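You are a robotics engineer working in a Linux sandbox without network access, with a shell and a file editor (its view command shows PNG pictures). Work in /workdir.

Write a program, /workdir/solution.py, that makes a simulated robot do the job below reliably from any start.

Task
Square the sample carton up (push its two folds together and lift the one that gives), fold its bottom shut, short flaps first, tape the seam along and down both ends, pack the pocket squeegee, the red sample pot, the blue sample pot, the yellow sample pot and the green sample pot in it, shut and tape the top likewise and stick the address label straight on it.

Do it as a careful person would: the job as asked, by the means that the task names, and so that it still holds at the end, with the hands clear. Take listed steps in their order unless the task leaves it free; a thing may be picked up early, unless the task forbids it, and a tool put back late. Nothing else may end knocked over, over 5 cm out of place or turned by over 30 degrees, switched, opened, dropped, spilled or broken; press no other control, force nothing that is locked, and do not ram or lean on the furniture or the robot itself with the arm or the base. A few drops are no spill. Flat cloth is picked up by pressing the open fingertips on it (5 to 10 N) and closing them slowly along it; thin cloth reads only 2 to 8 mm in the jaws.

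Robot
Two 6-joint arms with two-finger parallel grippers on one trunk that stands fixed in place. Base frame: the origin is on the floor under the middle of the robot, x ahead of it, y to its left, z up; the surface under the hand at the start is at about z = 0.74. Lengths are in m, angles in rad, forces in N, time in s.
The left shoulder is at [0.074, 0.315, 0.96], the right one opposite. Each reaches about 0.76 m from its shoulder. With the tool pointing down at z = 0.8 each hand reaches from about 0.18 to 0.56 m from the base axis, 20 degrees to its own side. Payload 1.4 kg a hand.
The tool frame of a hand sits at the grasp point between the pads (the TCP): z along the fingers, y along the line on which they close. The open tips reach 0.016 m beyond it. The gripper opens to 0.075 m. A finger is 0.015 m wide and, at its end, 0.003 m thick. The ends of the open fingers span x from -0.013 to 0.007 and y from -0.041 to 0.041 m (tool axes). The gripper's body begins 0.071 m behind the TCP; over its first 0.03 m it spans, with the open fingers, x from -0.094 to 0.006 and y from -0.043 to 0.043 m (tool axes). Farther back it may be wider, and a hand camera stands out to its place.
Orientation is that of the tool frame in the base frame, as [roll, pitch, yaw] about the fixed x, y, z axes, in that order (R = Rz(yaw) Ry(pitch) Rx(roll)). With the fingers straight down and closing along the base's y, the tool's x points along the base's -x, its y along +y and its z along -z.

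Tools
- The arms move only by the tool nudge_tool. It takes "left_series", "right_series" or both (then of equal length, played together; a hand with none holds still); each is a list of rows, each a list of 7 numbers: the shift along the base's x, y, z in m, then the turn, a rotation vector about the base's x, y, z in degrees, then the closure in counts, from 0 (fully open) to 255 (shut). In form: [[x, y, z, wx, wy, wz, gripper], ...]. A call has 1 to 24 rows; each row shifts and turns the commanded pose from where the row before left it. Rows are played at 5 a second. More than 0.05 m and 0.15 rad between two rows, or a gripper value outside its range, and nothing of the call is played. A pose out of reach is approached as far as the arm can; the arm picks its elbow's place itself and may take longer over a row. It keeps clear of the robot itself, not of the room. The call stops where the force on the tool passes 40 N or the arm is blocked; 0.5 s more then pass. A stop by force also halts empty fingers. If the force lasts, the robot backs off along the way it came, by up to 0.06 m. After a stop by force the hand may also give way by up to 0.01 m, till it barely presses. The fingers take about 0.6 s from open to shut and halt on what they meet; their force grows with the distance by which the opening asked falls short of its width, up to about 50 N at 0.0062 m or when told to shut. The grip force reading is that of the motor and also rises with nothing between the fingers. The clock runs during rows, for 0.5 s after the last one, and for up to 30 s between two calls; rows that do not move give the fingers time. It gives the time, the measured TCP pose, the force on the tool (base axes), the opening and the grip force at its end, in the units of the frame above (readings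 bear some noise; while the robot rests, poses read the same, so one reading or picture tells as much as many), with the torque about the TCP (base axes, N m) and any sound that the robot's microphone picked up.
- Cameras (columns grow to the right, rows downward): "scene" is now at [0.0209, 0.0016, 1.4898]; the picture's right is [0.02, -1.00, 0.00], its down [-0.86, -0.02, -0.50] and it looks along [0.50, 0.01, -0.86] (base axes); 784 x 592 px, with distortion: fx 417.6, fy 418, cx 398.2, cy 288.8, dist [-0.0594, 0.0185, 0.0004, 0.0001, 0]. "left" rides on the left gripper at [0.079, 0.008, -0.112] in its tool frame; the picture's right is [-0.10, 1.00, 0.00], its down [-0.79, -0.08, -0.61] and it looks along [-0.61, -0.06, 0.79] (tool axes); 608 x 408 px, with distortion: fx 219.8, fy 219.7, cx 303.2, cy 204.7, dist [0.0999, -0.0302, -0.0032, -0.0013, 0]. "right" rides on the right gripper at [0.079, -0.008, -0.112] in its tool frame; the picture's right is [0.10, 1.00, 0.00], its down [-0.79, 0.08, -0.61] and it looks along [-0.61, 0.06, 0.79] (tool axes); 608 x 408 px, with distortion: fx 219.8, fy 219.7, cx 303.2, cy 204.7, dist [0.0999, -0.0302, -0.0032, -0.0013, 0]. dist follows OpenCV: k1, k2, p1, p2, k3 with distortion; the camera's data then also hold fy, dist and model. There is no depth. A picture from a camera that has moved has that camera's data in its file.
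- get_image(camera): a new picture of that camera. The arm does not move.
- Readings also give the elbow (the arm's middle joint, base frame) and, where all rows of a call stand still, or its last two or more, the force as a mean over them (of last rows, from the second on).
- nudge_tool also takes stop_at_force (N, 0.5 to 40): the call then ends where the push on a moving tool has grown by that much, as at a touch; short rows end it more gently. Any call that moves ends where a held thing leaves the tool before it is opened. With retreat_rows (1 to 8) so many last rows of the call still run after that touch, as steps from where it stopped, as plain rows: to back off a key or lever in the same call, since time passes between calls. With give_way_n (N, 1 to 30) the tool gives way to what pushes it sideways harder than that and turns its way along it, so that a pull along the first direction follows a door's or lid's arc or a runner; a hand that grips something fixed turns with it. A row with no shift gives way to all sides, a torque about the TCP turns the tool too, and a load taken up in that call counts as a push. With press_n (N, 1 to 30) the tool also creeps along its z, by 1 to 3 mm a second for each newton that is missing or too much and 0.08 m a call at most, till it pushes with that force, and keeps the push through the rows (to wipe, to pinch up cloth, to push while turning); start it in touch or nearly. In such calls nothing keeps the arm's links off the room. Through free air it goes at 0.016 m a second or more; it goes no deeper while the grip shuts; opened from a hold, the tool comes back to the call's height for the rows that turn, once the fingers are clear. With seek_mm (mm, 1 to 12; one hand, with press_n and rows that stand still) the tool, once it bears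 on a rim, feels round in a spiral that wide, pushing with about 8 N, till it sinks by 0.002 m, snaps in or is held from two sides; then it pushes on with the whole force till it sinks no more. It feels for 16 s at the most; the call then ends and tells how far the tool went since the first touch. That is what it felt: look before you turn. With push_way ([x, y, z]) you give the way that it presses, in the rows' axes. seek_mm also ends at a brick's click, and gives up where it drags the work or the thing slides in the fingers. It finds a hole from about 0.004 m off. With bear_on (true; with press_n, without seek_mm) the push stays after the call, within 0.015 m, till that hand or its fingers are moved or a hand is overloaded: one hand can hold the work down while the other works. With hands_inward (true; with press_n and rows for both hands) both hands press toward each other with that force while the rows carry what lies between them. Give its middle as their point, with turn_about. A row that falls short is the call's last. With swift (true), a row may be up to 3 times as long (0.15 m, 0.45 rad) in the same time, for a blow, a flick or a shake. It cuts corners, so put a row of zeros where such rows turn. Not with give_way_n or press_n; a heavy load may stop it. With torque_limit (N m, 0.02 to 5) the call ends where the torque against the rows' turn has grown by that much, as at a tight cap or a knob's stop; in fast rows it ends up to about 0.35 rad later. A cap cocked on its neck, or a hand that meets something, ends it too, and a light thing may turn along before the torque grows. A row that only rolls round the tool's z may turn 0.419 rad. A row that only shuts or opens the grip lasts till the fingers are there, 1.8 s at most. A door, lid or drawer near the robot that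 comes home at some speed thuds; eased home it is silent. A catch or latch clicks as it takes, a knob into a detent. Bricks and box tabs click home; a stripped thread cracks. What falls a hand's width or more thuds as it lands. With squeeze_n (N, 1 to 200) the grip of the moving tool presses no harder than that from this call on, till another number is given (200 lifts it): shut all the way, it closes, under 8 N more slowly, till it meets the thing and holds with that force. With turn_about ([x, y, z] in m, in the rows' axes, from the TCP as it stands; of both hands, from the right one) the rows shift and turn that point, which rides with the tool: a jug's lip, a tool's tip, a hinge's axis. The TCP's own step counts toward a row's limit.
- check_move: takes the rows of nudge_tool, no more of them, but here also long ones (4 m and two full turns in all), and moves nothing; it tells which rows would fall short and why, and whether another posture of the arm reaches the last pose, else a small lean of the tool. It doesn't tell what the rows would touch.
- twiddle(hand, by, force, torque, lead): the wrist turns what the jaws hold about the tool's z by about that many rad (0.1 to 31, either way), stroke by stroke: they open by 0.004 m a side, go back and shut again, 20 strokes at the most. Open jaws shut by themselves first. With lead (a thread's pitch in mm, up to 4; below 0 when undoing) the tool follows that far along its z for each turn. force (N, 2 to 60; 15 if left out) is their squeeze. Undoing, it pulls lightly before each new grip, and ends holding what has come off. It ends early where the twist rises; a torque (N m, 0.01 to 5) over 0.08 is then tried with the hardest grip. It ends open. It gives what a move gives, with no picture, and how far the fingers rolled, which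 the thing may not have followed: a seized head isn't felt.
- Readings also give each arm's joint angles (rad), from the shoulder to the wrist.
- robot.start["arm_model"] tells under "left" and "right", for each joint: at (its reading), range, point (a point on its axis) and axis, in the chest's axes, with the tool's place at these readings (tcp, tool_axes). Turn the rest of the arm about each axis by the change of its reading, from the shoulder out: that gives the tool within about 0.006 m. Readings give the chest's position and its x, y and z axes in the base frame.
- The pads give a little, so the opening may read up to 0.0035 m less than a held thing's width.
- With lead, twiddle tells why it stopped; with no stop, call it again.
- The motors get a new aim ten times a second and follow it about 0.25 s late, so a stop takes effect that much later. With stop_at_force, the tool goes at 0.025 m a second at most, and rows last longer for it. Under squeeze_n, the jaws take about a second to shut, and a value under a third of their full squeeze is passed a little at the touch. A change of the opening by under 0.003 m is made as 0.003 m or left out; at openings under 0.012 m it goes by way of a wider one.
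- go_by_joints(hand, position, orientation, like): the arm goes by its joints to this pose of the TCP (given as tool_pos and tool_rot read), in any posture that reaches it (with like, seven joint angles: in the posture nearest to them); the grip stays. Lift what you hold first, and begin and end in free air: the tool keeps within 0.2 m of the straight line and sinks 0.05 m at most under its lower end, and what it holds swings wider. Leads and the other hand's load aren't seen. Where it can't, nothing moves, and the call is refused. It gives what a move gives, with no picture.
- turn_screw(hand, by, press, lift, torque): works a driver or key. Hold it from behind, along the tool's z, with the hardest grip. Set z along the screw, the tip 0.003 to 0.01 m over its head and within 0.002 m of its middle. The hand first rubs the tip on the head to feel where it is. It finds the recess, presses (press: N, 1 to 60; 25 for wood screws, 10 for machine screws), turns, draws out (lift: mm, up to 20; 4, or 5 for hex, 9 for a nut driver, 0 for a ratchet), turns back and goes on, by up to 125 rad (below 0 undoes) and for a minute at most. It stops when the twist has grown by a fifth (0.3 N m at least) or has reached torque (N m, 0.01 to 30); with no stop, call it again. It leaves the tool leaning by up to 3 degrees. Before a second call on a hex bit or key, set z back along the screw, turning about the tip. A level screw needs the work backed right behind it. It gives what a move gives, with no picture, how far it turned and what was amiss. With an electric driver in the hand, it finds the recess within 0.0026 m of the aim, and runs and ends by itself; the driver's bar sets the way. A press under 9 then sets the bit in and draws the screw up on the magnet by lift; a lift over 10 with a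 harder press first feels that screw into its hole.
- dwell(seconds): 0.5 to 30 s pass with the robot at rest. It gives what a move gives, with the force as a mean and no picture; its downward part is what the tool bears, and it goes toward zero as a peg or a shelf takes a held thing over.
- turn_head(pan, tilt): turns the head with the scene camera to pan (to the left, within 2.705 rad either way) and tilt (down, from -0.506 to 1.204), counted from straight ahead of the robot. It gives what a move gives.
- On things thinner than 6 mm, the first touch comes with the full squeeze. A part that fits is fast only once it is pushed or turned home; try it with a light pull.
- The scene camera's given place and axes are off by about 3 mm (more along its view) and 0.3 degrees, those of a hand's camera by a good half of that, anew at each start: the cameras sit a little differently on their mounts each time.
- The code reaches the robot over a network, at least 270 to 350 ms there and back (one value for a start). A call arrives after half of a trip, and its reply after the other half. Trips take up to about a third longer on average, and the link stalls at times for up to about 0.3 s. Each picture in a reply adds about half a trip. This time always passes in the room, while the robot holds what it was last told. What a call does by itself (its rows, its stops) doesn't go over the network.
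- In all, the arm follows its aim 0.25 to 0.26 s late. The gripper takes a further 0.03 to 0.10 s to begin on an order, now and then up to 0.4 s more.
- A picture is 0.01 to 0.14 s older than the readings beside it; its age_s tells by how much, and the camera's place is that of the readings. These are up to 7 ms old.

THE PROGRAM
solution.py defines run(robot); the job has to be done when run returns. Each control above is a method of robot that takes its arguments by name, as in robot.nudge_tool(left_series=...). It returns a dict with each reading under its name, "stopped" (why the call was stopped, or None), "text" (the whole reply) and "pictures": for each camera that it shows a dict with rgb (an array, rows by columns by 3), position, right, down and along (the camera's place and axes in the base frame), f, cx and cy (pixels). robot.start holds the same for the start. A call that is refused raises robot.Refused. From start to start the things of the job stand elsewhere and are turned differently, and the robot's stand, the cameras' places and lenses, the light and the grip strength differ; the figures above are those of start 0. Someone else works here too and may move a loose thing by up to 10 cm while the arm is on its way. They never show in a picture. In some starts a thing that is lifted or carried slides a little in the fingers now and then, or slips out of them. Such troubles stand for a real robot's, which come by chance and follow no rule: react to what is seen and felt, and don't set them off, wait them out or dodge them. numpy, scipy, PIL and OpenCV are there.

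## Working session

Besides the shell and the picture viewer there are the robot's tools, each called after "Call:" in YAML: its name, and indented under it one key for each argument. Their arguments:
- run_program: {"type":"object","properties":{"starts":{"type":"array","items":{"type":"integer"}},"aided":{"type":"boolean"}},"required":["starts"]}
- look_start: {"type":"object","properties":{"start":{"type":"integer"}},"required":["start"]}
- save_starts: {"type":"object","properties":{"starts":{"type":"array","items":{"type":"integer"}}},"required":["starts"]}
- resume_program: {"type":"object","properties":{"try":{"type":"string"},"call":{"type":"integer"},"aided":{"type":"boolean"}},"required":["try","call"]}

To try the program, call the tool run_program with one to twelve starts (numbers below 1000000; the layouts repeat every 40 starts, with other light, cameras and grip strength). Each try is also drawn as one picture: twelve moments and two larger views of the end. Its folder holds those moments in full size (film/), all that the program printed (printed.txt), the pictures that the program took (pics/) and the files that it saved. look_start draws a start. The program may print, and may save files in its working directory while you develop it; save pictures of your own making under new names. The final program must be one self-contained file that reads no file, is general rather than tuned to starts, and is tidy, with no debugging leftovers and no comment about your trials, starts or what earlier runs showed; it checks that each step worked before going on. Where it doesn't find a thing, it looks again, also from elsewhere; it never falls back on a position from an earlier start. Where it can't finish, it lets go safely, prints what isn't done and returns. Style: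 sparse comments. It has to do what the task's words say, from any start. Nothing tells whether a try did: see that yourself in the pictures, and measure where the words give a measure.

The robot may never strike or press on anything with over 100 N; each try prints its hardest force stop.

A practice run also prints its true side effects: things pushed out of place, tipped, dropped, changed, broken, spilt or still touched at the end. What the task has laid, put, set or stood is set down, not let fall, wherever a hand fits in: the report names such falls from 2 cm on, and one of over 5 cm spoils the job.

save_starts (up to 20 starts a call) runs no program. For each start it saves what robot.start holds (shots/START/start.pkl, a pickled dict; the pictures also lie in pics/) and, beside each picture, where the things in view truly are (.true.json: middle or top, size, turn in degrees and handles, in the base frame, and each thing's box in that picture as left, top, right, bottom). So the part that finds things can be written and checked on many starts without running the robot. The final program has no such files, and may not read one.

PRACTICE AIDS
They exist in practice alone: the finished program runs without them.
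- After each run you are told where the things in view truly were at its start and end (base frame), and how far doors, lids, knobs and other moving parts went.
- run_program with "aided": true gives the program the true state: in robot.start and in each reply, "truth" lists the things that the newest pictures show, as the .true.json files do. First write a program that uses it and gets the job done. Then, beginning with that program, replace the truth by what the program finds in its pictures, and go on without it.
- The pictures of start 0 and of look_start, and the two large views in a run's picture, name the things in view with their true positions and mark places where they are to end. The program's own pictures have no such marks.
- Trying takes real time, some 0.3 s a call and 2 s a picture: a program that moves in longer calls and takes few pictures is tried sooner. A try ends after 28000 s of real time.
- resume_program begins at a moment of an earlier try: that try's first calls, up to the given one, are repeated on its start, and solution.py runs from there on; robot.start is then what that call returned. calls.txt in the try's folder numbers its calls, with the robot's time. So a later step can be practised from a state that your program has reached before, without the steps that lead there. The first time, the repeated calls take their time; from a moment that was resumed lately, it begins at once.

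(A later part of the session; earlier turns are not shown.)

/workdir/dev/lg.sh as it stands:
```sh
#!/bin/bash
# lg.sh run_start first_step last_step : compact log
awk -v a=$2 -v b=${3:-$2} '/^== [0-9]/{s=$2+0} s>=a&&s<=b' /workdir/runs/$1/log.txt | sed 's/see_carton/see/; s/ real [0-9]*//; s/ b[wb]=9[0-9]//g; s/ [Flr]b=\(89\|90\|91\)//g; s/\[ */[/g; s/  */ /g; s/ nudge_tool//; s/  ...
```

Call:
run_program:
  starts: [64,66,67,68,69,70,71,72,74,75,76,77]
  aided: true

```text
start 64: the program ran to its end; ended at 1625 s after 739 calls; force stops 4, the hardest at 59 N; side effects: none; picture: runs/076_start64/film.png
truly, at the start (base frame, m): sample carton middle [0.419, -0.033, 0.742], turned -105.0 degrees; pocket squeegee middle [0.396, 0.248, 0.755], turned 41.0 degrees; sample carton inside top [0.376, -0.021, 0.818], turned -105.0 degrees; red sample pot middle [0.314, 0.284, 0.765], turned 26.0 degrees; blue sample pot middle [0.382, 0.337, 0.765], turned 35.0 degrees; yellow sample pot middle [0.262, 0.351, 0.765], turned 44.0 degrees; green sample pot middle [0.33, 0.404, 0.765], turned 53.0 degrees; address label middle [0.494, -0.381, 0.815], turned -86.0 degrees; goods tray middle [0.348, 0.31, 0.746], turned 38.0 degrees; red tape gun middle [0.376, -0.551, 0.769], turned 13.0 degrees; label feeder middle [0.519, -0.379, 0.777], turned -86.0 degrees; sample carton right wall middle [0.372, -0.207, 0.744], turned to 2.0 degrees (shut 90.0, open 0.0); sample carton right bottom flap middle [0.29, -0.185, 0.744], turned to -0.0 degrees (shut 90.0, open 0.0); sample carton back wall middle [0.38, -0.178, 0.751], turned to 178.0 degrees (shut 90.0, open 0.0); sample carton right top flap middle [0.454, -0.229, 0.744], turned to -0.0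 degrees (shut 90.0, open 0.0); sample carton left bottom flap middle [0.345, 0.018, 0.748], turned to 0.0 degrees (shut 90.0, open 0.0)
truly, at the end (base frame, m): sample carton middle [0.48, -0.058, 0.792], turned -91.0 degrees; pocket squeegee middle [0.452, 0.0, 0.758], turned -91.0 degrees; red sample pot middle [0.449, -0.071, 0.767], turned -52.0 degrees; blue sample pot middle [0.397, -0.059, 0.765], turned -52.0 degrees; yellow sample pot middle [0.449, -0.134, 0.768], turned 13.0 degrees; green sample pot middle [0.395, -0.136, 0.768], turned -105.0 degrees; address label middle [0.494, -0.381, 0.815], turned -86.0 degrees; red tape gun middle [0.382, -0.553, 0.769], turned 14.0 degrees; goods tray middle [0.348, 0.31, 0.746], turned 38.0 degrees; label feeder middle [0.519, -0.379, 0.777], turned -86.0 degrees; sample carton right top flap middle [0.401, -0.169, 0.877], turned to -6.2 degrees (shut 90.0, open 0.0); sample carton right wall middle [0.401, -0.165, 0.792], turned to 88.3 degrees (shut 90.0, open 0.0)
truly, parts that move: sample carton right wall turns from 90 (shut) to 0 (open) degrees: 2 at the start, 2 to 135 on the way, 88.3 at the end; sample carton right bottom flap turns from 90 (shut) to 0 (open) degrees: -0 at the start, -0.1 to 150.5 on the way, 89.7 at the end; sample carton back wall turns from 90 (shut) to 0 (open) degrees: 178 at the start, 45 to 178 on the way, 91.7 at the end; sample carton right top flap turns from 90 (shut) to 0 (open) degrees: -0 at the start, -50 to 2.5 on the way, -6.2 at the end; sample carton left bottom flap turns from 90 (shut) to 0 (open) degrees: 0 at the start, 0 to 150.6 on the way, 89.7 at the end; sample carton back bottom flap turns from 90 (shut) to 0 (open) degrees: 0 at the start, -0.5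 to 90.3 on the way, 90 at the end; sample carton front bottom flap turns from 90 (shut) to 0 (open) degrees: 0 at the start, -5.2 to 90.4 on the way, 90 at the end; sample carton left wall turns from 90 (shut) to 0 (open) degrees: 2 at the start, 2 to 135 on the way, 88.3 at the end

start 66: the program ran to its end; ended at 1926 s after 887 calls; force stops 0; side effects: none; picture: runs/076_start66/film.png
truly, at the start (base frame, m): sample carton middle [0.437, -0.193, 0.742], turned -96.0 degrees; pocket squeegee middle [0.562, 0.124, 0.755], turned -15.0 degrees; sample carton inside top [0.393, -0.189, 0.818], turned -96.0 degrees; red sample pot middle [0.545, 0.213, 0.765], turned -30.0 degrees; blue sample pot middle [0.627, 0.187, 0.765], turned -21.0 degrees; yellow sample pot middle [0.57, 0.294, 0.765], turned -12.0 degrees; green sample pot middle [0.652, 0.268, 0.765], turned -3.0 degrees; address label middle [0.634, -0.45, 0.815], turned -90.0 degrees; sample carton left bottom flap middle [0.356, -0.155, 0.748], turned to 0.0 degrees (shut 90.0, open 0.0); sample carton front bottom flap middle [0.349, -0.184, 0.742], turned to 0.0 degrees (shut 90.0, open 0.0); sample carton left wall middle [0.441, -0.163, 0.748], turned to 2.0 degrees (shut 90.0, open 0.0); sample carton back bottom flap middle [0.334, -0.333, 0.751], turned to 0.0 degrees (shut 90.0, open 0.0); sample carton left top flap middle [0.525, -0.172, 0.748], turned to 0.0 degrees (shut 90.0, open 0.0); sample carton back wall middle [0.422, -0.342, 0.751], turned to 178.0 degrees (shut 90.0, open 0.0); sample carton front top flap middle [0.526, -0.202, 0.742], turned to 0.0 degrees (shut 90.0, open 0.0); sample carton back top flap middle [0.511, -0.352, 0.751], turned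 to 0.0 degrees (shut 90.0, open 0.0)
truly, at the end (base frame, m): sample carton middle [0.492, -0.058, 0.792], turned -92.0 degrees; address label middle [0.384, -0.059, 0.845], turned -2.0 degrees; red tape gun middle [0.488, -0.611, 0.769], turned 16.0 degrees; sample carton right wall middle [0.412, -0.165, 0.792], turned to 87.9 degrees (shut 90.0, open 0.0); sample carton right top flap middle [0.412, -0.127, 0.839], turned to 89.9 degrees (shut 90.0, open 0.0)
truly, parts that move: sample carton left bottom flap turns from 90 (shut) to 0 (open) degrees: 0 at the start, 0 to 149.3 on the way, 89.7 at the end; sample carton front bottom flap turns from 90 (shut) to 0 (open) degrees: 0 at the start, -0.5 to 90.4 on the way, 90 at the end; sample carton left wall turns from 90 (shut) to 0 (open) degrees: 2 at the start, 2 to 135 on the way, 87.9 at the end; sample carton back bottom flap turns from 90 (shut) to 0 (open) degrees: 0 at the start, 0 to 90.4 on the way, 90.2 at the end; sample carton left top flap turns from 90 (shut) to 0 (open) degrees: 0 at the start, -48.7 to 150.4 on the way, 91.3 at the end; sample carton back wall turns from 90 (shut) to 0 (open) degrees: 178 at the start, 45 to 178 on the way, 92.1 at the end; sample carton front top flap turns from 90 (shut) to 0 (open) degrees: 0 at the start, -0.9 to 90.4 on the way, 90.2 at the end; sample carton back top flap turns from 90 (shut) to 0 (open) degrees: 0 at the start, -2.2 to 90.4 on the way, 90.2 at the end

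start 67: the program ran to its end; ended at 1603 s after 721 calls; force stops 4, the hardest at 59 N; side effects: none; picture: runs/076_start67/film.png
truly, at the start (base frame, m): pocket squeegee middle [0.46, 0.378, 0.755], turned -115.0 degrees; sample carton inside top [0.372, 0.087, 0.818], turned -111.0 degrees; red sample pot middle [0.55, 0.379, 0.765], turned -130.0 degrees; blue sample pot middle [0.51, 0.303, 0.765], turned -121.0 degrees; yellow sample pot middle [0.625, 0.34, 0.765], turned -112.0 degrees; green sample pot middle [0.585, 0.264, 0.765], turned -103.0 degrees; address label middle [0.534, -0.291, 0.815], turned -86.0 degrees; sample carton back bottom flap middle [0.276, -0.036, 0.751], turned to 0.0 degrees (shut 90.0, open 0.0); sample carton back wall middle [0.359, -0.068, 0.751], turned to 178.0 degrees (shut 90.0, open 0.0); sample carton front bottom flap middle [0.331, 0.103, 0.742], turned to 0.0 degrees (shut 90.0, open 0.0); sample carton left bottom flap middle [0.345, 0.13, 0.748], turned to 0.0 degrees (shut 90.0, open 0.0); sample carton left wall middle [0.424, 0.099, 0.748], turned to 2.0 degrees (shut 90.0, open 0.0); sample carton back top flap middle [0.442, -0.101, 0.751], turned to 0.0 degrees (shut 90.0, open 0.0); sample carton front top flap middle [0.496, 0.039, 0.742], turned to 0.0 degrees (shut 90.0, open 0.0); sample carton left top flap middle [0.504, 0.069, 0.748], turned to 0.0 degrees (shut 90.0, open 0.0); goods tray middle [0.53, 0.341, 0.746], turned -118.0 degrees
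truly, at the end (base frame, m): sample carton middle [0.485, -0.054, 0.792], turned -94.0 degrees; pocket squeegee middle [0.402, 0.001, 0.758], turned 116.0 degrees; red sample pot middle [0.445, -0.066, 0.766], turned -130.0 degrees; yellow sample pot middle [0.45, -0.128, 0.768], turned 161.0 degrees; green sample pot middle [0.378, -0.129, 0.768], turned 165.0 degrees; address label middle [0.534, -0.291, 0.815], turned -86.0 degrees; red tape gun middle [0.442, -0.477, 0.769], turned 25.0 degrees; goods tray middle [0.53, 0.341, 0.746], turned -118.0 degrees; sample carton right top flap middle [0.401, -0.162, 0.877], turned to -5.9 degrees (shut 90.0, open 0.0); label feeder middle [0.56, -0.289, 0.777], turned -86.0 degrees; sample carton right wall middle [0.401, -0.158, 0.792], turned to 88.5 degrees (shut 90.0, open 0.0)
truly, parts that move: sample carton back bottom flap turns from 90 (shut) to 0 (open) degrees: 0 at the start, 0 to 90.4 on the way, 90.1 at the end; sample carton back wall turns from 90 (shut) to 0 (open) degrees: 178 at the start, 45 to 178 on the way, 91.5 at the end; sample carton front bottom flap turns from 90 (shut) to 0 (open) degrees: 0 at the start, -0.4 to 90.4 on the way, 90 at the end; sample carton left bottom flap turns from 90 (shut) to 0 (open) degrees: 0 at the start, 0 to 150.1 on the way, 89.7 at the end; sample carton left wall turns from 90 (shut) to 0 (open) degrees: 2 at the start, 2 to 135 on the way, 88.5 at the end; sample carton back top flap turns from 90 (shut) to 0 (open) degrees: 0 at the start, -1 to 1.6 on the way, 0.8 at the end; sample carton front top flap turns from 90 (shut) to 0 (open) degrees: 0 at the start, 0 to 31.4 on the way, 9.2 at the end; sample carton left top flap turns from 90 (shut) to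 0 (open) degrees: 0 at the start, -50.3 to 2.6 on the way, -3.2 at the end

start 68: the program ran to its end; ended at 1914 s after 916 calls; force stops 0; side effects: none; picture: runs/076_start68/film.png
truly, at the start (base frame, m): sample carton middle [0.503, -0.072, 0.742], turned -129.0 degrees; pocket squeegee middle [0.491, 0.352, 0.755], turned 161.0 degrees; sample carton inside top [0.468, -0.044, 0.818], turned -129.0 degrees; red sample pot middle [0.502, 0.263, 0.765], turned 146.0 degrees; blue sample pot middle [0.422, 0.295, 0.765], turned 155.0 degrees; yellow sample pot middle [0.47, 0.184, 0.765], turned 164.0 degrees; green sample pot middle [0.39, 0.216, 0.765], turned 173.0 degrees; address label middle [0.584, -0.371, 0.815], turned -106.0 degrees; sample carton right top flap middle [0.457, -0.265, 0.744], turned to -0.0 degrees (shut 90.0, open 0.0); sample carton right wall middle [0.391, -0.213, 0.744], turned to 2.0 degrees (shut 90.0, open 0.0); red tape gun middle [0.513, -0.543, 0.769], turned 5.0 degrees; sample carton back top flap middle [0.479, -0.244, 0.751], turned to 0.0 degrees (shut 90.0, open 0.0); sample carton back wall middle [0.41, -0.189, 0.751], turned to 178.0 degrees (shut 90.0, open 0.0); sample carton right bottom flap middle [0.325, -0.159, 0.744], turned to -0.0 degrees (shut 90.0, open 0.0); sample carton back bottom flap middle [0.34, -0.133, 0.751], turned to 0.0 degrees (shut 90.0, open 0.0); label feeder middle [0.609, -0.378, 0.777], turned -106.0 degrees
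truly, at the end (base frame, m): sample carton middle [0.486, -0.065, 0.792], turned -91.0 degrees; address label middle [0.382, -0.065, 0.845], turned -1.0 degrees; red tape gun middle [0.521, -0.552, 0.769], turned 23.0 degrees; goods tray middle [0.462, 0.279, 0.746], turned 158.0 degrees; sample carton right wall middle [0.406, -0.171, 0.792], turned to 89.0 degrees (shut 90.0, open 0.0); label feeder middle [0.61, -0.378, 0.777], turned -106.0 degrees; sample carton right top flap middle [0.407, -0.133, 0.839], turned to 89.9 degrees (shut 90.0, open 0.0)
truly, parts that move: sample carton right top flap turns from 90 (shut) to 0 (open) degrees: -0 at the start, -48.4 to 130 on the way, 89.9 at the end; sample carton right wall turns from 90 (shut) to 0 (open) degrees: 2 at the start, 2 to 121.8 on the way, 89 at the end; sample carton back top flap turns from 90 (shut) to 0 (open) degrees: 0 at the start, -2.2 to 90.4 on the way, 90.2 at the end; sample carton back wall turns from 90 (shut) to 0 (open) degrees: 178 at the start, 45 to 178 on the way, 91 at the end; sample carton right bottom flap turns from 90 (shut) to 0 (open) degrees: -0 at the start, -0.1 to 150.4 on the way, 89.7 at the end; sample carton back bottom flap turns from 90 (shut) to 0 (open) degrees: 0 at the start, 0 to 90.4 on the way, 90.2 at the end; sample carton front bottom flap turns from 90 (shut) to 0 (open) degrees: 0 at the start, -0.1 to 90.4 on the way, 90 at the end; sample carton left bottom flap turns from 90 (shut) to 0 (open) degrees: 0 at the start, 0 to 151 on the way, 89.7 at the end

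start 69: the program ran to its end; ended at 1945 s after 902 calls; force stops 0; side effects: none; picture: runs/076_start69/film.png
truly, at the start (base frame, m): sample carton middle [0.436, -0.15, 0.742], turned -112.0 degrees; pocket squeegee middle [0.516, 0.101, 0.755], turned 59.0 degrees; sample carton inside top [0.395, -0.133, 0.818], turned -112.0 degrees; red sample pot middle [0.426, 0.11, 0.765], turned 44.0 degrees; blue sample pot middle [0.475, 0.181, 0.765], turned 53.0 degrees; yellow sample pot middle [0.356, 0.159, 0.765], turned 62.0 degrees; green sample pot middle [0.405, 0.229, 0.765], turned 71.0 degrees; address label middle [0.521, -0.489, 0.815], turned -80.0 degrees; sample carton right bottom flap middle [0.289, -0.285, 0.744], turned to -0.0 degrees (shut 90.0, open 0.0); sample carton right wall middle [0.368, -0.317, 0.744], turned to 2.0 degrees (shut 90.0, open 0.0); sample carton back bottom flap middle [0.297, -0.255, 0.751], turned to 0.0 degrees (shut 90.0, open 0.0); sample carton back wall middle [0.379, -0.289, 0.751], turned to 178.0 degrees (shut 90.0, open 0.0); sample carton right top flap middle [0.447, -0.349, 0.744], turned to -0.0 degrees (shut 90.0, open 0.0); sample carton back top flap middle [0.462, -0.322, 0.751], turned to 0.0 degrees (shut 90.0, open 0.0); label feeder middle [0.546, -0.485, 0.777], turned -80.0 degrees; red tape gun middle [0.456, -0.661, 0.769], turned 11.0 degrees
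truly, at the end (base frame, m): sample carton middle [0.446, -0.09, 0.792], turned -92.0 degrees; address label middle [0.341, -0.089, 0.845], turned -3.0 degrees; red tape gun middle [0.46, -0.662, 0.769], turned 9.0 degrees; label feeder middle [0.546, -0.485, 0.777], turned -80.0 degrees; sample carton right wall middle [0.366, -0.197, 0.792], turned to 87.7 degrees (shut 90.0, open 0.0); sample carton right top flap middle [0.366, -0.158, 0.839], turned to 89.9 degrees (shut 90.0, open 0.0)
truly, parts that move: sample carton right bottom flap turns from 90 (shut) to 0 (open) degrees: -0 at the start, -0 to 150.3 on the way, 89.7 at the end; sample carton right wall turns from 90 (shut) to 0 (open) degrees: 2 at the start, 2 to 135 on the way, 87.7 at the end; sample carton back bottom flap turns from 90 (shut) to 0 (open) degrees: 0 at the start, -0.5 to 90.4 on the way, 90.2 at the end; sample carton back wall turns from 90 (shut) to 0 (open) degrees: 178 at the start, 45 to 178 on the way, 92.3 at the end; sample carton right top flap turns from 90 (shut) to 0 (open) degrees: -0 at the start, -46.6 to 130 on the way, 89.9 at the end; sample carton back top flap turns from 90 (shut) to 0 (open) degrees: 0 at the start, -0.7 to 90.4 on the way, 90.2 at the end; sample carton left bottom flap turns from 90 (shut) to 0 (open) degrees: 0 at the start, 0 to 150.4 on the way, 89.7 at the end; sample carton front bottom flap turns from 90 (shut) to 0 (open) degrees: 0 at the start, -0.6 to 90.4 on the way, 90 at the end

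start 70: the program ran to its end; ended at 2098 s after 979 calls; force stops 0; side effects: none; picture: runs/076_start70/film.png
truly, at the start (base frame, m): sample carton middle [0.365, -0.07, 0.742], turned -100.0 degrees; pocket squeegee middle [0.508, 0.233, 0.755], turned 74.0 degrees; sample carton inside top [0.321, -0.062, 0.818], turned -100.0 degrees; red sample pot middle [0.419, 0.218, 0.765], turned 59.0 degrees; blue sample pot middle [0.447, 0.3, 0.765], turned 68.0 degrees; yellow sample pot middle [0.339, 0.246, 0.765], turned 77.0 degrees; green sample pot middle [0.367, 0.328, 0.765], turned 86.0 degrees; address label middle [0.534, -0.35, 0.815], turned -90.0 degrees; goods tray middle [0.433, 0.259, 0.746], turned 71.0 degrees; sample carton left bottom flap middle [0.287, -0.025, 0.748], turned to 0.0 degrees (shut 90.0, open 0.0); sample carton front bottom flap middle [0.278, -0.054, 0.742], turned to 0.0 degrees (shut 90.0, open 0.0); sample carton left wall middle [0.37, -0.04, 0.748], turned to 2.0 degrees (shut 90.0, open 0.0); sample carton back bottom flap middle [0.251, -0.202, 0.751], turned to 0.0 degrees (shut 90.0, open 0.0); sample carton back wall middle [0.339, -0.218, 0.751], turned to 178.0 degrees (shut 90.0, open 0.0); sample carton left top flap middle [0.454, -0.055, 0.748], turned to 0.0 degrees (shut 90.0, open 0.0); sample carton front top flap middle [0.453, -0.086, 0.742], turned to 0.0 degrees (shut 90.0, open 0.0)
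truly, at the end (base frame, m): sample carton middle [0.484, -0.067, 0.792], turned -93.0 degrees; address label middle [0.38, -0.058, 0.845], turned -2.0 degrees; red tape gun middle [0.412, -0.492, 0.769], turned 18.0 degrees; goods tray middle [0.433, 0.259, 0.746], turned 71.0 degrees; label feeder middle [0.56, -0.35, 0.777], turned -90.0 degrees; sample carton right wall middle [0.403, -0.172, 0.792], turned to 88.3 degrees (shut 90.0, open 0.0); sample carton right top flap middle [0.404, -0.134, 0.839], turned to 89.9 degrees (shut 90.0, open 0.0)
truly, parts that move: sample carton left bottom flap turns from 90 (shut) to 0 (open) degrees: 0 at the start, 0 to 150.1 on the way, 89.7 at the end; sample carton front bottom flap turns from 90 (shut) to 0 (open) degrees: 0 at the start, -0.3 to 90.4 on the way, 90 at the end; sample carton left wall turns from 90 (shut) to 0 (open) degrees: 2 at the start, 2 to 135 on the way, 88.3 at the end; sample carton back bottom flap turns from 90 (shut) to 0 (open) degrees: 0 at the start, 0 to 90.4 on the way, 90.2 at the end; sample carton back wall turns from 90 (shut) to 0 (open) degrees: 178 at the start, 45 to 178 on the way, 91.7 at the end; sample carton left top flap turns from 90 (shut) to 0 (open) degrees: 0 at the start, -46.3 to 152.6 on the way, 92.6 at the end; sample carton front top flap turns from 90 (shut) to 0 (open) degrees: 0 at the start, -0.5 to 90.4 on the way, 90.2 at the end; sample carton back top flap turns from 90 (shut) to 0 (open) degrees: 0 at the start, 0 to 90.4 on the way, 90.2 at the end

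start 71: the program ran to its end; ended at 2082 s after 942 calls; force stops 0; side effects: none; picture: runs/076_start71/film.png
truly, at the start (base frame, m): sample carton middle [0.373, -0.004, 0.742], turned -89.0 degrees; pocket squeegee middle [0.472, 0.248, 0.755], turned 33.0 degrees; sample carton inside top [0.328, -0.005, 0.818], turned -89.0 degrees; red sample pot middle [0.394, 0.295, 0.765], turned 18.0 degrees; blue sample pot middle [0.469, 0.338, 0.765], turned 27.0 degrees; yellow sample pot middle [0.351, 0.368, 0.765], turned 36.0 degrees; green sample pot middle [0.425, 0.411, 0.765], turned 45.0 degrees; address label middle [0.487, -0.337, 0.815], turned -97.0 degrees; sample carton left bottom flap middle [0.287, 0.024, 0.748], turned to 0.0 degrees (shut 90.0, open 0.0); sample carton front bottom flap middle [0.284, -0.006, 0.742], turned to 0.0 degrees (shut 90.0, open 0.0); sample carton left wall middle [0.372, 0.026, 0.748], turned to 2.0 degrees (shut 90.0, open 0.0); sample carton back bottom flap middle [0.287, -0.156, 0.751], turned to 0.0 degrees (shut 90.0, open 0.0); goods tray middle [0.431, 0.316, 0.746], turned 30.0 degrees; sample carton back wall middle [0.376, -0.154, 0.751], turned to 178.0 degrees (shut 90.0, open 0.0); sample carton left top flap middle [0.457, 0.028, 0.748], turned to 0.0 degrees (shut 90.0, open 0.0); sample carton front top flap middle [0.462, -0.002, 0.742], turned to 0.0 degrees (shut 90.0, open 0.0)
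truly, at the end (base frame, m): sample carton middle [0.486, -0.062, 0.792], turned -90.0 degrees; address label middle [0.38, -0.058, 0.845], turned 1.0 degrees; red tape gun middle [0.407, -0.517, 0.769], turned 19.0 degrees; goods tray middle [0.43, 0.315, 0.746], turned 31.0 degrees; label feeder middle [0.512, -0.34, 0.777], turned -97.0 degrees; sample carton right wall middle [0.408, -0.169, 0.792], turned to 89.7 degrees (shut 90.0, open 0.0); sample carton right top flap middle [0.408, -0.131, 0.839], turned to 89.9 degrees (shut 90.0, open 0.0)
truly, parts that move: sample carton left bottom flap turns from 90 (shut) to 0 (open) degrees: 0 at the start, 0 to 149.8 on the way, 89.8 at the end; sample carton front bottom flap turns from 90 (shut) to 0 (open) degrees: 0 at the start, -0.3 to 90.4 on the way, 90 at the end; sample carton left wall turns from 90 (shut) to 0 (open) degrees: 2 at the start, 2 to 135 on the way, 89.7 at the end; sample carton back bottom flap turns from 90 (shut) to 0 (open) degrees: 0 at the start, 0 to 90.4 on the way, 90.2 at the end; sample carton back wall turns from 90 (shut) to 0 (open) degrees: 178 at the start, 45 to 178 on the way, 90.3 at the end; sample carton left top flap turns from 90 (shut) to 0 (open) degrees: 0 at the start, -47.2 to 151.1 on the way, 91.7 at the end; sample carton front top flap turns from 90 (shut) to 0 (open) degrees: 0 at the start, -4.6 to 90.4 on the way, 90.2 at the end; sample carton back top flap turns from 90 (shut) to 0 (open) degrees: 0 at the start, -1.6 to 90.4 on the way, 90.2 at the end

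start 72: the program ran to its end; ended at 1786 s after 794 calls; force stops 0; side effects: parcel gun is still touched; picture: runs/076_start72/film.png
truly, at the start (base frame, m): sample carton middle [0.33, 0.002, 0.742], turned -100.0 degrees; pocket squeegee middle [0.433, 0.28, 0.755], turned -16.0 degrees; sample carton inside top [0.286, 0.01, 0.818], turned -100.0 degrees; red sample pot middle [0.419, 0.369, 0.765], turned -31.0 degrees; blue sample pot middle [0.5, 0.341, 0.765], turned -22.0 degrees; yellow sample pot middle [0.447, 0.449, 0.765], turned -13.0 degrees; green sample pot middle [0.528, 0.421, 0.765], turned -4.0 degrees; address label middle [0.484, -0.35, 0.815], turned -90.0 degrees; sample carton left bottom flap middle [0.252, 0.047, 0.748], turned to 0.0 degrees (shut 90.0, open 0.0); sample carton front bottom flap middle [0.242, 0.018, 0.742], turned to 0.0 degrees (shut 90.0, open 0.0); sample carton left wall middle [0.335, 0.031, 0.748], turned to 2.0 degrees (shut 90.0, open 0.0); sample carton back bottom flap middle [0.215, -0.13, 0.751], turned to 0.0 degrees (shut 90.0, open 0.0); sample carton back wall middle [0.302, -0.146, 0.751], turned to 178.0 degrees (shut 90.0, open 0.0); sample carton left top flap middle [0.419, 0.016, 0.748], turned to 0.0 degrees (shut 90.0, open 0.0); sample carton front top flap middle [0.417, -0.015, 0.742], turned to 0.0 degrees (shut 90.0, open 0.0); sample carton back top flap middle [0.39, -0.162, 0.751], turned to 0.0 degrees (shut 90.0, open 0.0)
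truly, at the end (base frame, m): sample carton middle [0.412, -0.163, 0.792], turned -71.0 degrees; sample carton inside top [0.34, -0.187, 0.748], turned -71.0 degrees; yellow sample pot middle [0.41, -0.246, 0.768], turned -105.0 degrees; green sample pot middle [0.344, -0.267, 0.768], turned -93.0 degrees; address label middle [0.484, -0.35, 0.815], turned -90.0 degrees; red tape gun middle [0.224, -0.511, 0.957], turned 144.0 degrees; sample carton right top flap middle [0.361, -0.256, 0.839], turned to 90.0 degrees (shut 90.0, open 0.0); sample carton right wall middle [0.375, -0.292, 0.792], turned to 87.5 degrees (shut 90.0, open 0.0); goods tray middle [0.459, 0.356, 0.746], turned -19.0 degrees; sample carton back top flap middle [0.305, -0.206, 0.843], turned to 90.3 degrees (shut 90.0, open 0.0); sample carton back wall middle [0.269, -0.218, 0.792], turned to 92.5 degrees (shut 90.0, open 0.0); label feeder middle [0.51, -0.35, 0.777], turned -90.0 degrees; sample carton front top flap middle [0.376, -0.175, 0.843], turned to 90.3 degrees (shut 90.0, open 0.0); sample carton left top flap middle [0.32, -0.125, 0.838], turned to 92.3 degrees (shut 90.0, open 0.0)
truly, parts that move: sample carton left bottom flap turns from 90 (shut) to 0 (open) degrees: 0 at the start, 0 to 149.3 on the way, 89.7 at the end; sample carton front bottom flap turns from 90 (shut) to 0 (open) degrees: 0 at the start, -0.4 to 90.3 on the way, 90 at the end; sample carton left wall turns from 90 (shut) to 0 (open) degrees: 2 at the start, 2 to 135 on the way, 87.5 at the end; sample carton back bottom flap turns from 90 (shut) to 0 (open) degrees: 0 at the start, 0 to 90.4 on the way, 90.2 at the end; sample carton back wall turns from 90 (shut) to 0 (open) degrees: 178 at the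 start, 45 to 178 on the way, 92.5 at the end; sample carton left top flap turns from 90 (shut) to 0 (open) degrees: 0 at the start, -52.6 to 152.1 on the way, 92.3 at the end; sample carton front top flap turns from 90 (shut) to 0 (open) degrees: 0 at the start, -1.9 to 90.4 on the way, 90.3 at the end; sample carton back top flap turns from 90 (shut) to 0 (open) degrees: 0 at the start, -1 to 90.4 on the way, 90.3 at the end

start 74: the program ran to its end; ended at 1883 s after 869 calls; force stops 0; side effects: none; picture: runs/076_start74/film.png
truly, at the start (base frame, m): sample carton middle [0.438, -0.063, 0.742], turned -72.0 degrees; pocket squeegee middle [0.452, 0.194, 0.755], turned 22.0 degrees; sample carton inside top [0.396, -0.077, 0.818], turned -72.0 degrees; red sample pot middle [0.386, 0.255, 0.765], turned 7.0 degrees; blue sample pot middle [0.467, 0.283, 0.765], turned 16.0 degrees; yellow sample pot middle [0.358, 0.335, 0.765], turned 25.0 degrees; green sample pot middle [0.439, 0.363, 0.765], turned 34.0 degrees; address label middle [0.588, -0.388, 0.815], turned -81.0 degrees; sample carton left bottom flap middle [0.348, -0.062, 0.748], turned to 0.0 degrees (shut 90.0, open 0.0); sample carton front bottom flap middle [0.354, -0.091, 0.742], turned to 0.0 degrees (shut 90.0, open 0.0); goods tray middle [0.426, 0.269, 0.746], turned 19.0 degrees; sample carton left wall middle [0.429, -0.035, 0.748], turned to 2.0 degrees (shut 90.0, open 0.0); sample carton back bottom flap middle [0.401, -0.234, 0.751], turned to 0.0 degrees (shut 90.0, open 0.0); sample carton left top flap middle [0.509, -0.008, 0.748], turned to 0.0 degrees (shut 90.0, open 0.0); sample carton back wall middle [0.486, -0.205, 0.751], turned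 to 178.0 degrees (shut 90.0, open 0.0); sample carton front top flap middle [0.522, -0.035, 0.742], turned to 0.0 degrees (shut 90.0, open 0.0)
truly, at the end (base frame, m): sample carton middle [0.491, -0.062, 0.792], turned -91.0 degrees; address label middle [0.389, -0.066, 0.845], turned -2.0 degrees; red tape gun middle [0.511, -0.575, 0.769], turned 20.0 degrees; goods tray middle [0.426, 0.269, 0.746], turned 19.0 degrees; sample carton right wall middle [0.412, -0.17, 0.792], turned to 88.0 degrees (shut 90.0, open 0.0); label feeder middle [0.613, -0.384, 0.777], turned -81.0 degrees; sample carton right top flap middle [0.412, -0.132, 0.839], turned to 89.9 degrees (shut 90.0, open 0.0)
truly, parts that move: sample carton left bottom flap turns from 90 (shut) to 0 (open) degrees: 0 at the start, 0 to 148.7 on the way, 89.7 at the end; sample carton front bottom flap turns from 90 (shut) to 0 (open) degrees: 0 at the start, -0.6 to 90.4 on the way, 90 at the end; sample carton left wall turns from 90 (shut) to 0 (open) degrees: 2 at the start, 2 to 135 on the way, 88 at the end; sample carton back bottom flap turns from 90 (shut) to 0 (open) degrees: 0 at the start, 0 to 90.4 on the way, 90.2 at the end; sample carton left top flap turns from 90 (shut) to 0 (open) degrees: 0 at the start, -48.9 to 150.9 on the way, 91.6 at the end; sample carton back wall turns from 90 (shut) to 0 (open) degrees: 178 at the start, 45 to 178 on the way, 92 at the end; sample carton front top flap turns from 90 (shut) to 0 (open) degrees: 0 at the start, 0 to 90.4 on the way, 90.2 at the end; sample carton back top flap turns from 90 (shut) to 0 (open) degrees: 0 at the start, -1.4 to 90.4 on the way, 90.2 at the end

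start 75: the program ran to its end; ended at 2003 s after 945 calls; force stops 0; side effects: none; picture: runs/076_start75/film.png
truly, at the start (base frame, m): sample carton middle [0.479, 0.014, 0.742], turned -89.0 degrees; pocket squeegee middle [0.471, 0.241, 0.755], turned 61.0 degrees; sample carton inside top [0.435, 0.013, 0.818], turned -89.0 degrees; red sample pot middle [0.381, 0.247, 0.765], turned 46.0 degrees; blue sample pot middle [0.427, 0.319, 0.765], turned 55.0 degrees; yellow sample pot middle [0.309, 0.292, 0.765], turned 64.0 degrees; green sample pot middle [0.355, 0.365, 0.765], turned 73.0 degrees; address label middle [0.534, -0.333, 0.815], turned -84.0 degrees; red tape gun middle [0.457, -0.481, 0.769], turned -4.0 degrees; label feeder middle [0.559, -0.33, 0.777], turned -84.0 degrees; sample carton right bottom flap middle [0.397, -0.167, 0.744], turned to -0.0 degrees (shut 90.0, open 0.0); sample carton back bottom flap middle [0.393, -0.137, 0.751], turned to 0.0 degrees (shut 90.0, open 0.0); sample carton back wall middle [0.481, -0.136, 0.751], turned to 178.0 degrees (shut 90.0, open 0.0); goods tray middle [0.404, 0.283, 0.746], turned 58.0 degrees; sample carton back top flap middle [0.57, -0.135, 0.751], turned to 0.0 degrees (shut 90.0, open 0.0)
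truly, at the end (base frame, m): sample carton middle [0.491, -0.066, 0.792], turned -91.0 degrees; address label middle [0.387, -0.066, 0.845], turned 0.0 degrees; red tape gun middle [0.467, -0.499, 0.769], turned 27.0 degrees; goods tray middle [0.404, 0.283, 0.746], turned 58.0 degrees; label feeder middle [0.56, -0.33, 0.777], turned -84.0 degrees; sample carton right wall middle [0.412, -0.173, 0.792], turned to 88.8 degrees (shut 90.0, open 0.0); sample carton right top flap middle [0.412, -0.134, 0.839], turned to 89.9 degrees (shut 90.0, open 0.0)
truly, parts that move: sample carton right bottom flap turns from 90 (shut) to 0 (open) degrees: -0 at the start, -0.1 to 149.9 on the way, 89.7 at the end; sample carton back bottom flap turns from 90 (shut) to 0 (open) degrees: 0 at the start, 0 to 90.4 on the way, 90.2 at the end; sample carton back wall turns from 90 (shut) to 0 (open) degrees: 178 at the start, 45 to 178 on the way, 91.2 at the end; sample carton back top flap turns from 90 (shut) to 0 (open) degrees: 0 at the start, -1.5 to 90.4 on the way, 90.2 at the end; sample carton front bottom flap turns from 90 (shut) to 0 (open) degrees: 0 at the start, -0.5 to 90.4 on the way, 90 at the end; sample carton left bottom flap turns from 90 (shut) to 0 (open) degrees: 0 at the start, 0 to 149.4 on the way, 89.8 at the end; sample carton left wall turns from 90 (shut) to 0 (open) degrees: 2 at the start, 2 to 135 on the way, 88.8 at the end; sample carton left top flap turns from 90 (shut) to 0 (open) degrees: 0 at the start, -50.1 to 150.7 on the way, 91.4 at the end

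start 76: the program ran to its end; ended at 2267 s after 1023 calls; force stops 0; side effects: none; picture: runs/076_start76/film.png
truly, at the start (base frame, m): sample carton middle [0.359, -0.085, 0.742], turned -64.0 degrees; pocket squeegee middle [0.494, 0.16, 0.755], turned 52.0 degrees; sample carton inside top [0.319, -0.105, 0.818], turned -64.0 degrees; red sample pot middle [0.406, 0.18, 0.765], turned 37.0 degrees; blue sample pot middle [0.463, 0.245, 0.765], turned 46.0 degrees; yellow sample pot middle [0.342, 0.236, 0.765], turned 55.0 degrees; green sample pot middle [0.399, 0.301, 0.765], turned 64.0 degrees; address label middle [0.5, -0.433, 0.815], turned -83.0 degrees; sample carton left wall middle [0.346, -0.058, 0.748], turned to 2.0 degrees (shut 90.0, open 0.0); sample carton left bottom flap middle [0.27, -0.096, 0.748], turned to 0.0 degrees (shut 90.0, open 0.0); sample carton front bottom flap middle [0.28, -0.125, 0.742], turned to 0.0 degrees (shut 90.0, open 0.0); goods tray middle [0.435, 0.212, 0.746], turned 49.0 degrees; sample carton left top flap middle [0.422, -0.021, 0.748], turned to 0.0 degrees (shut 90.0, open 0.0); sample carton front top flap middle [0.439, -0.046, 0.742], turned to 0.0 degrees (shut 90.0, open 0.0); sample carton back wall middle [0.426, -0.22, 0.751], turned to 178.0 degrees (shut 90.0, open 0.0); sample carton back bottom flap middle [0.346, -0.259, 0.751], turned to 0.0 degrees (shut 90.0, open 0.0)
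truly, at the end (base frame, m): sample carton middle [0.49, -0.088, 0.792], turned -92.0 degrees; address label middle [0.383, -0.077, 0.845], turned -1.0 degrees; red tape gun middle [0.413, -0.603, 0.769], turned 15.0 degrees; label feeder middle [0.526, -0.43, 0.777], turned -83.0 degrees; sample carton right wall middle [0.409, -0.195, 0.792], turned to 87.5 degrees (shut 90.0, open 0.0); sample carton right top flap middle [0.409, -0.157, 0.839], turned to 89.9 degrees (shut 90.0, open 0.0); goods tray middle [0.435, 0.212, 0.746], turned 49.0 degrees
truly, parts that move: sample carton left wall turns from 90 (shut) to 0 (open) degrees: 2 at the start, 2 to 135 on the way, 87.5 at the end; sample carton left bottom flap turns from 90 (shut) to 0 (open) degrees: 0 at the start, 0 to 149.7 on the way, 89.7 at the end; sample carton front bottom flap turns from 90 (shut) to 0 (open) degrees: 0 at the start, -0.2 to 90.3 on the way, 90 at the end; sample carton left top flap turns from 90 (shut) to 0 (open) degrees: 0 at the start, -46.8 to 150.5 on the way, 91.2 at the end; sample carton front top flap turns from 90 (shut) to 0 (open) degrees: 0 at the start, 0 to 90.4 on the way, 90.2 at the end; sample carton back wall turns from 90 (shut) to 0 (open) degrees: 178 at the start, 45 to 178 on the way, 92.5 at the end; sample carton back bottom flap turns from 90 (shut) to 0 (open) degrees: 0 at the start, 0 to 90.4 on the way, 90.2 at the end; sample carton back top flap turns from 90 (shut) to 0 (open) degrees: 0 at the start, -0.4 to 90.4 on the way, 90.2 at the end

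start 77: the program ran to its end; ended at 95 s after 60 calls; force stops 0; side effects: none; picture: runs/076_start77/film.png
truly, at the start (base frame, m): sample carton middle [0.428, -0.084, 0.742], turned -134.0 degrees; pocket squeegee middle [0.574, 0.19, 0.755], turned 91.0 degrees; sample carton inside top [0.396, -0.054, 0.818], turned -134.0 degrees; red sample pot middle [0.494, 0.15, 0.765], turned 76.0 degrees; blue sample pot middle [0.497, 0.236, 0.765], turned 85.0 degrees; yellow sample pot middle [0.409, 0.153, 0.765], turned 94.0 degrees; green sample pot middle [0.412, 0.239, 0.765], turned 103.0 degrees; address label middle [0.479, -0.485, 0.815], turned -90.0 degrees; sample carton back bottom flap middle [0.26, -0.131, 0.751], turned to 0.0 degrees (shut 90.0, open 0.0); sample carton back wall middle [0.324, -0.193, 0.751], turned to 178.0 degrees (shut 90.0, open 0.0); sample carton front bottom flap middle [0.364, -0.023, 0.742], turned to 0.0 degrees (shut 90.0, open 0.0); sample carton left bottom flap middle [0.387, -0.004, 0.748], turned to 0.0 degrees (shut 90.0, open 0.0); sample carton left wall middle [0.449, -0.063, 0.748], turned to 2.0 degrees (shut 90.0, open 0.0); sample carton back top flap middle [0.388, -0.254, 0.751], turned to 0.0 degrees (shut 90.0, open 0.0); sample carton front top flap middle [0.492, -0.146, 0.742], turned to 0.0 degrees (shut 90.0, open 0.0); sample carton left top flap middle [0.51, -0.121, 0.748], turned to 0.0 degrees (shut 90.0, open 0.0)
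truly, at the end (base frame, m): pocket squeegee middle [0.574, 0.19, 0.755], turned 91.0 degrees; sample carton inside top [0.396, -0.054, 0.818], turned -134.0 degrees; red sample pot middle [0.494, 0.15, 0.765], turned 76.0 degrees; blue sample pot middle [0.497, 0.236, 0.765], turned 85.0 degrees; yellow sample pot middle [0.409, 0.153, 0.765], turned 94.0 degrees; green sample pot middle [0.412, 0.239, 0.765], turned 103.0 degrees; address label middle [0.479, -0.485, 0.815], turned -90.0 degrees; sample carton back bottom flap middle [0.26, -0.131, 0.751], turned to 0.0 degrees (shut 90.0, open 0.0); sample carton right wall middle [0.303, -0.215, 0.744], turned to 2.0 degrees (shut 90.0, open 0.0); sample carton back wall middle [0.324, -0.193, 0.751], turned to 178.0 degrees (shut 90.0, open 0.0); sample carton right top flap middle [0.365, -0.273, 0.744], turned to -0.0 degrees (shut 90.0, open 0.0); sample carton back top flap middle [0.388, -0.254, 0.751], turned to 0.0 degrees (shut 90.0, open 0.0); sample carton front bottom flap middle [0.364, -0.023, 0.742], turned to 0.0 degrees (shut 90.0, open 0.0); sample carton left bottom flap middle [0.387, -0.004, 0.748], turned to 0.0 degrees (shut 90.0, open 0.0); sample carton left wall middle [0.449, -0.063, 0.748], turned to 2.0 degrees (shut 90.0, open 0.0); sample carton front top flap middle [0.492, -0.146, 0.742], turned to 0.0 degrees (shut 90.0, open 0.0)
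truly, parts that move: sample carton back bottom flap turns from 90 (shut) to 0 (open) degrees: 0 at the start, 0 to 0 on the way, 0 at the end; sample carton back wall turns from 90 (shut) to 0 (open) degrees: 178 at the start, 178 to 178 on the way, 178 at the end; sample carton front bottom flap turns from 90 (shut) to 0 (open) degrees: 0 at the start, 0 to 0 on the way, 0 at the end; sample carton left bottom flap turns from 90 (shut) to 0 (open) degrees: 0 at the start, 0 to 0 on the way, 0 at the end; sample carton left wall turns from 90 (shut) to 0 (open) degrees: 2 at the start, 2 to 2 on the way, 2 at the end; sample carton back top flap turns from 90 (shut) to 0 (open) degrees: 0 at the start, 0 to 0 on the way, 0 at the end; sample carton front top flap turns from 90 (shut) to 0 (open) degrees: 0 at the start, 0 to 0 on the way, 0 at the end; sample carton left top flap turns from 90 (shut) to 0 (open) degrees: 0 at the start, 0 to 0 on the way, 0 at the end
```

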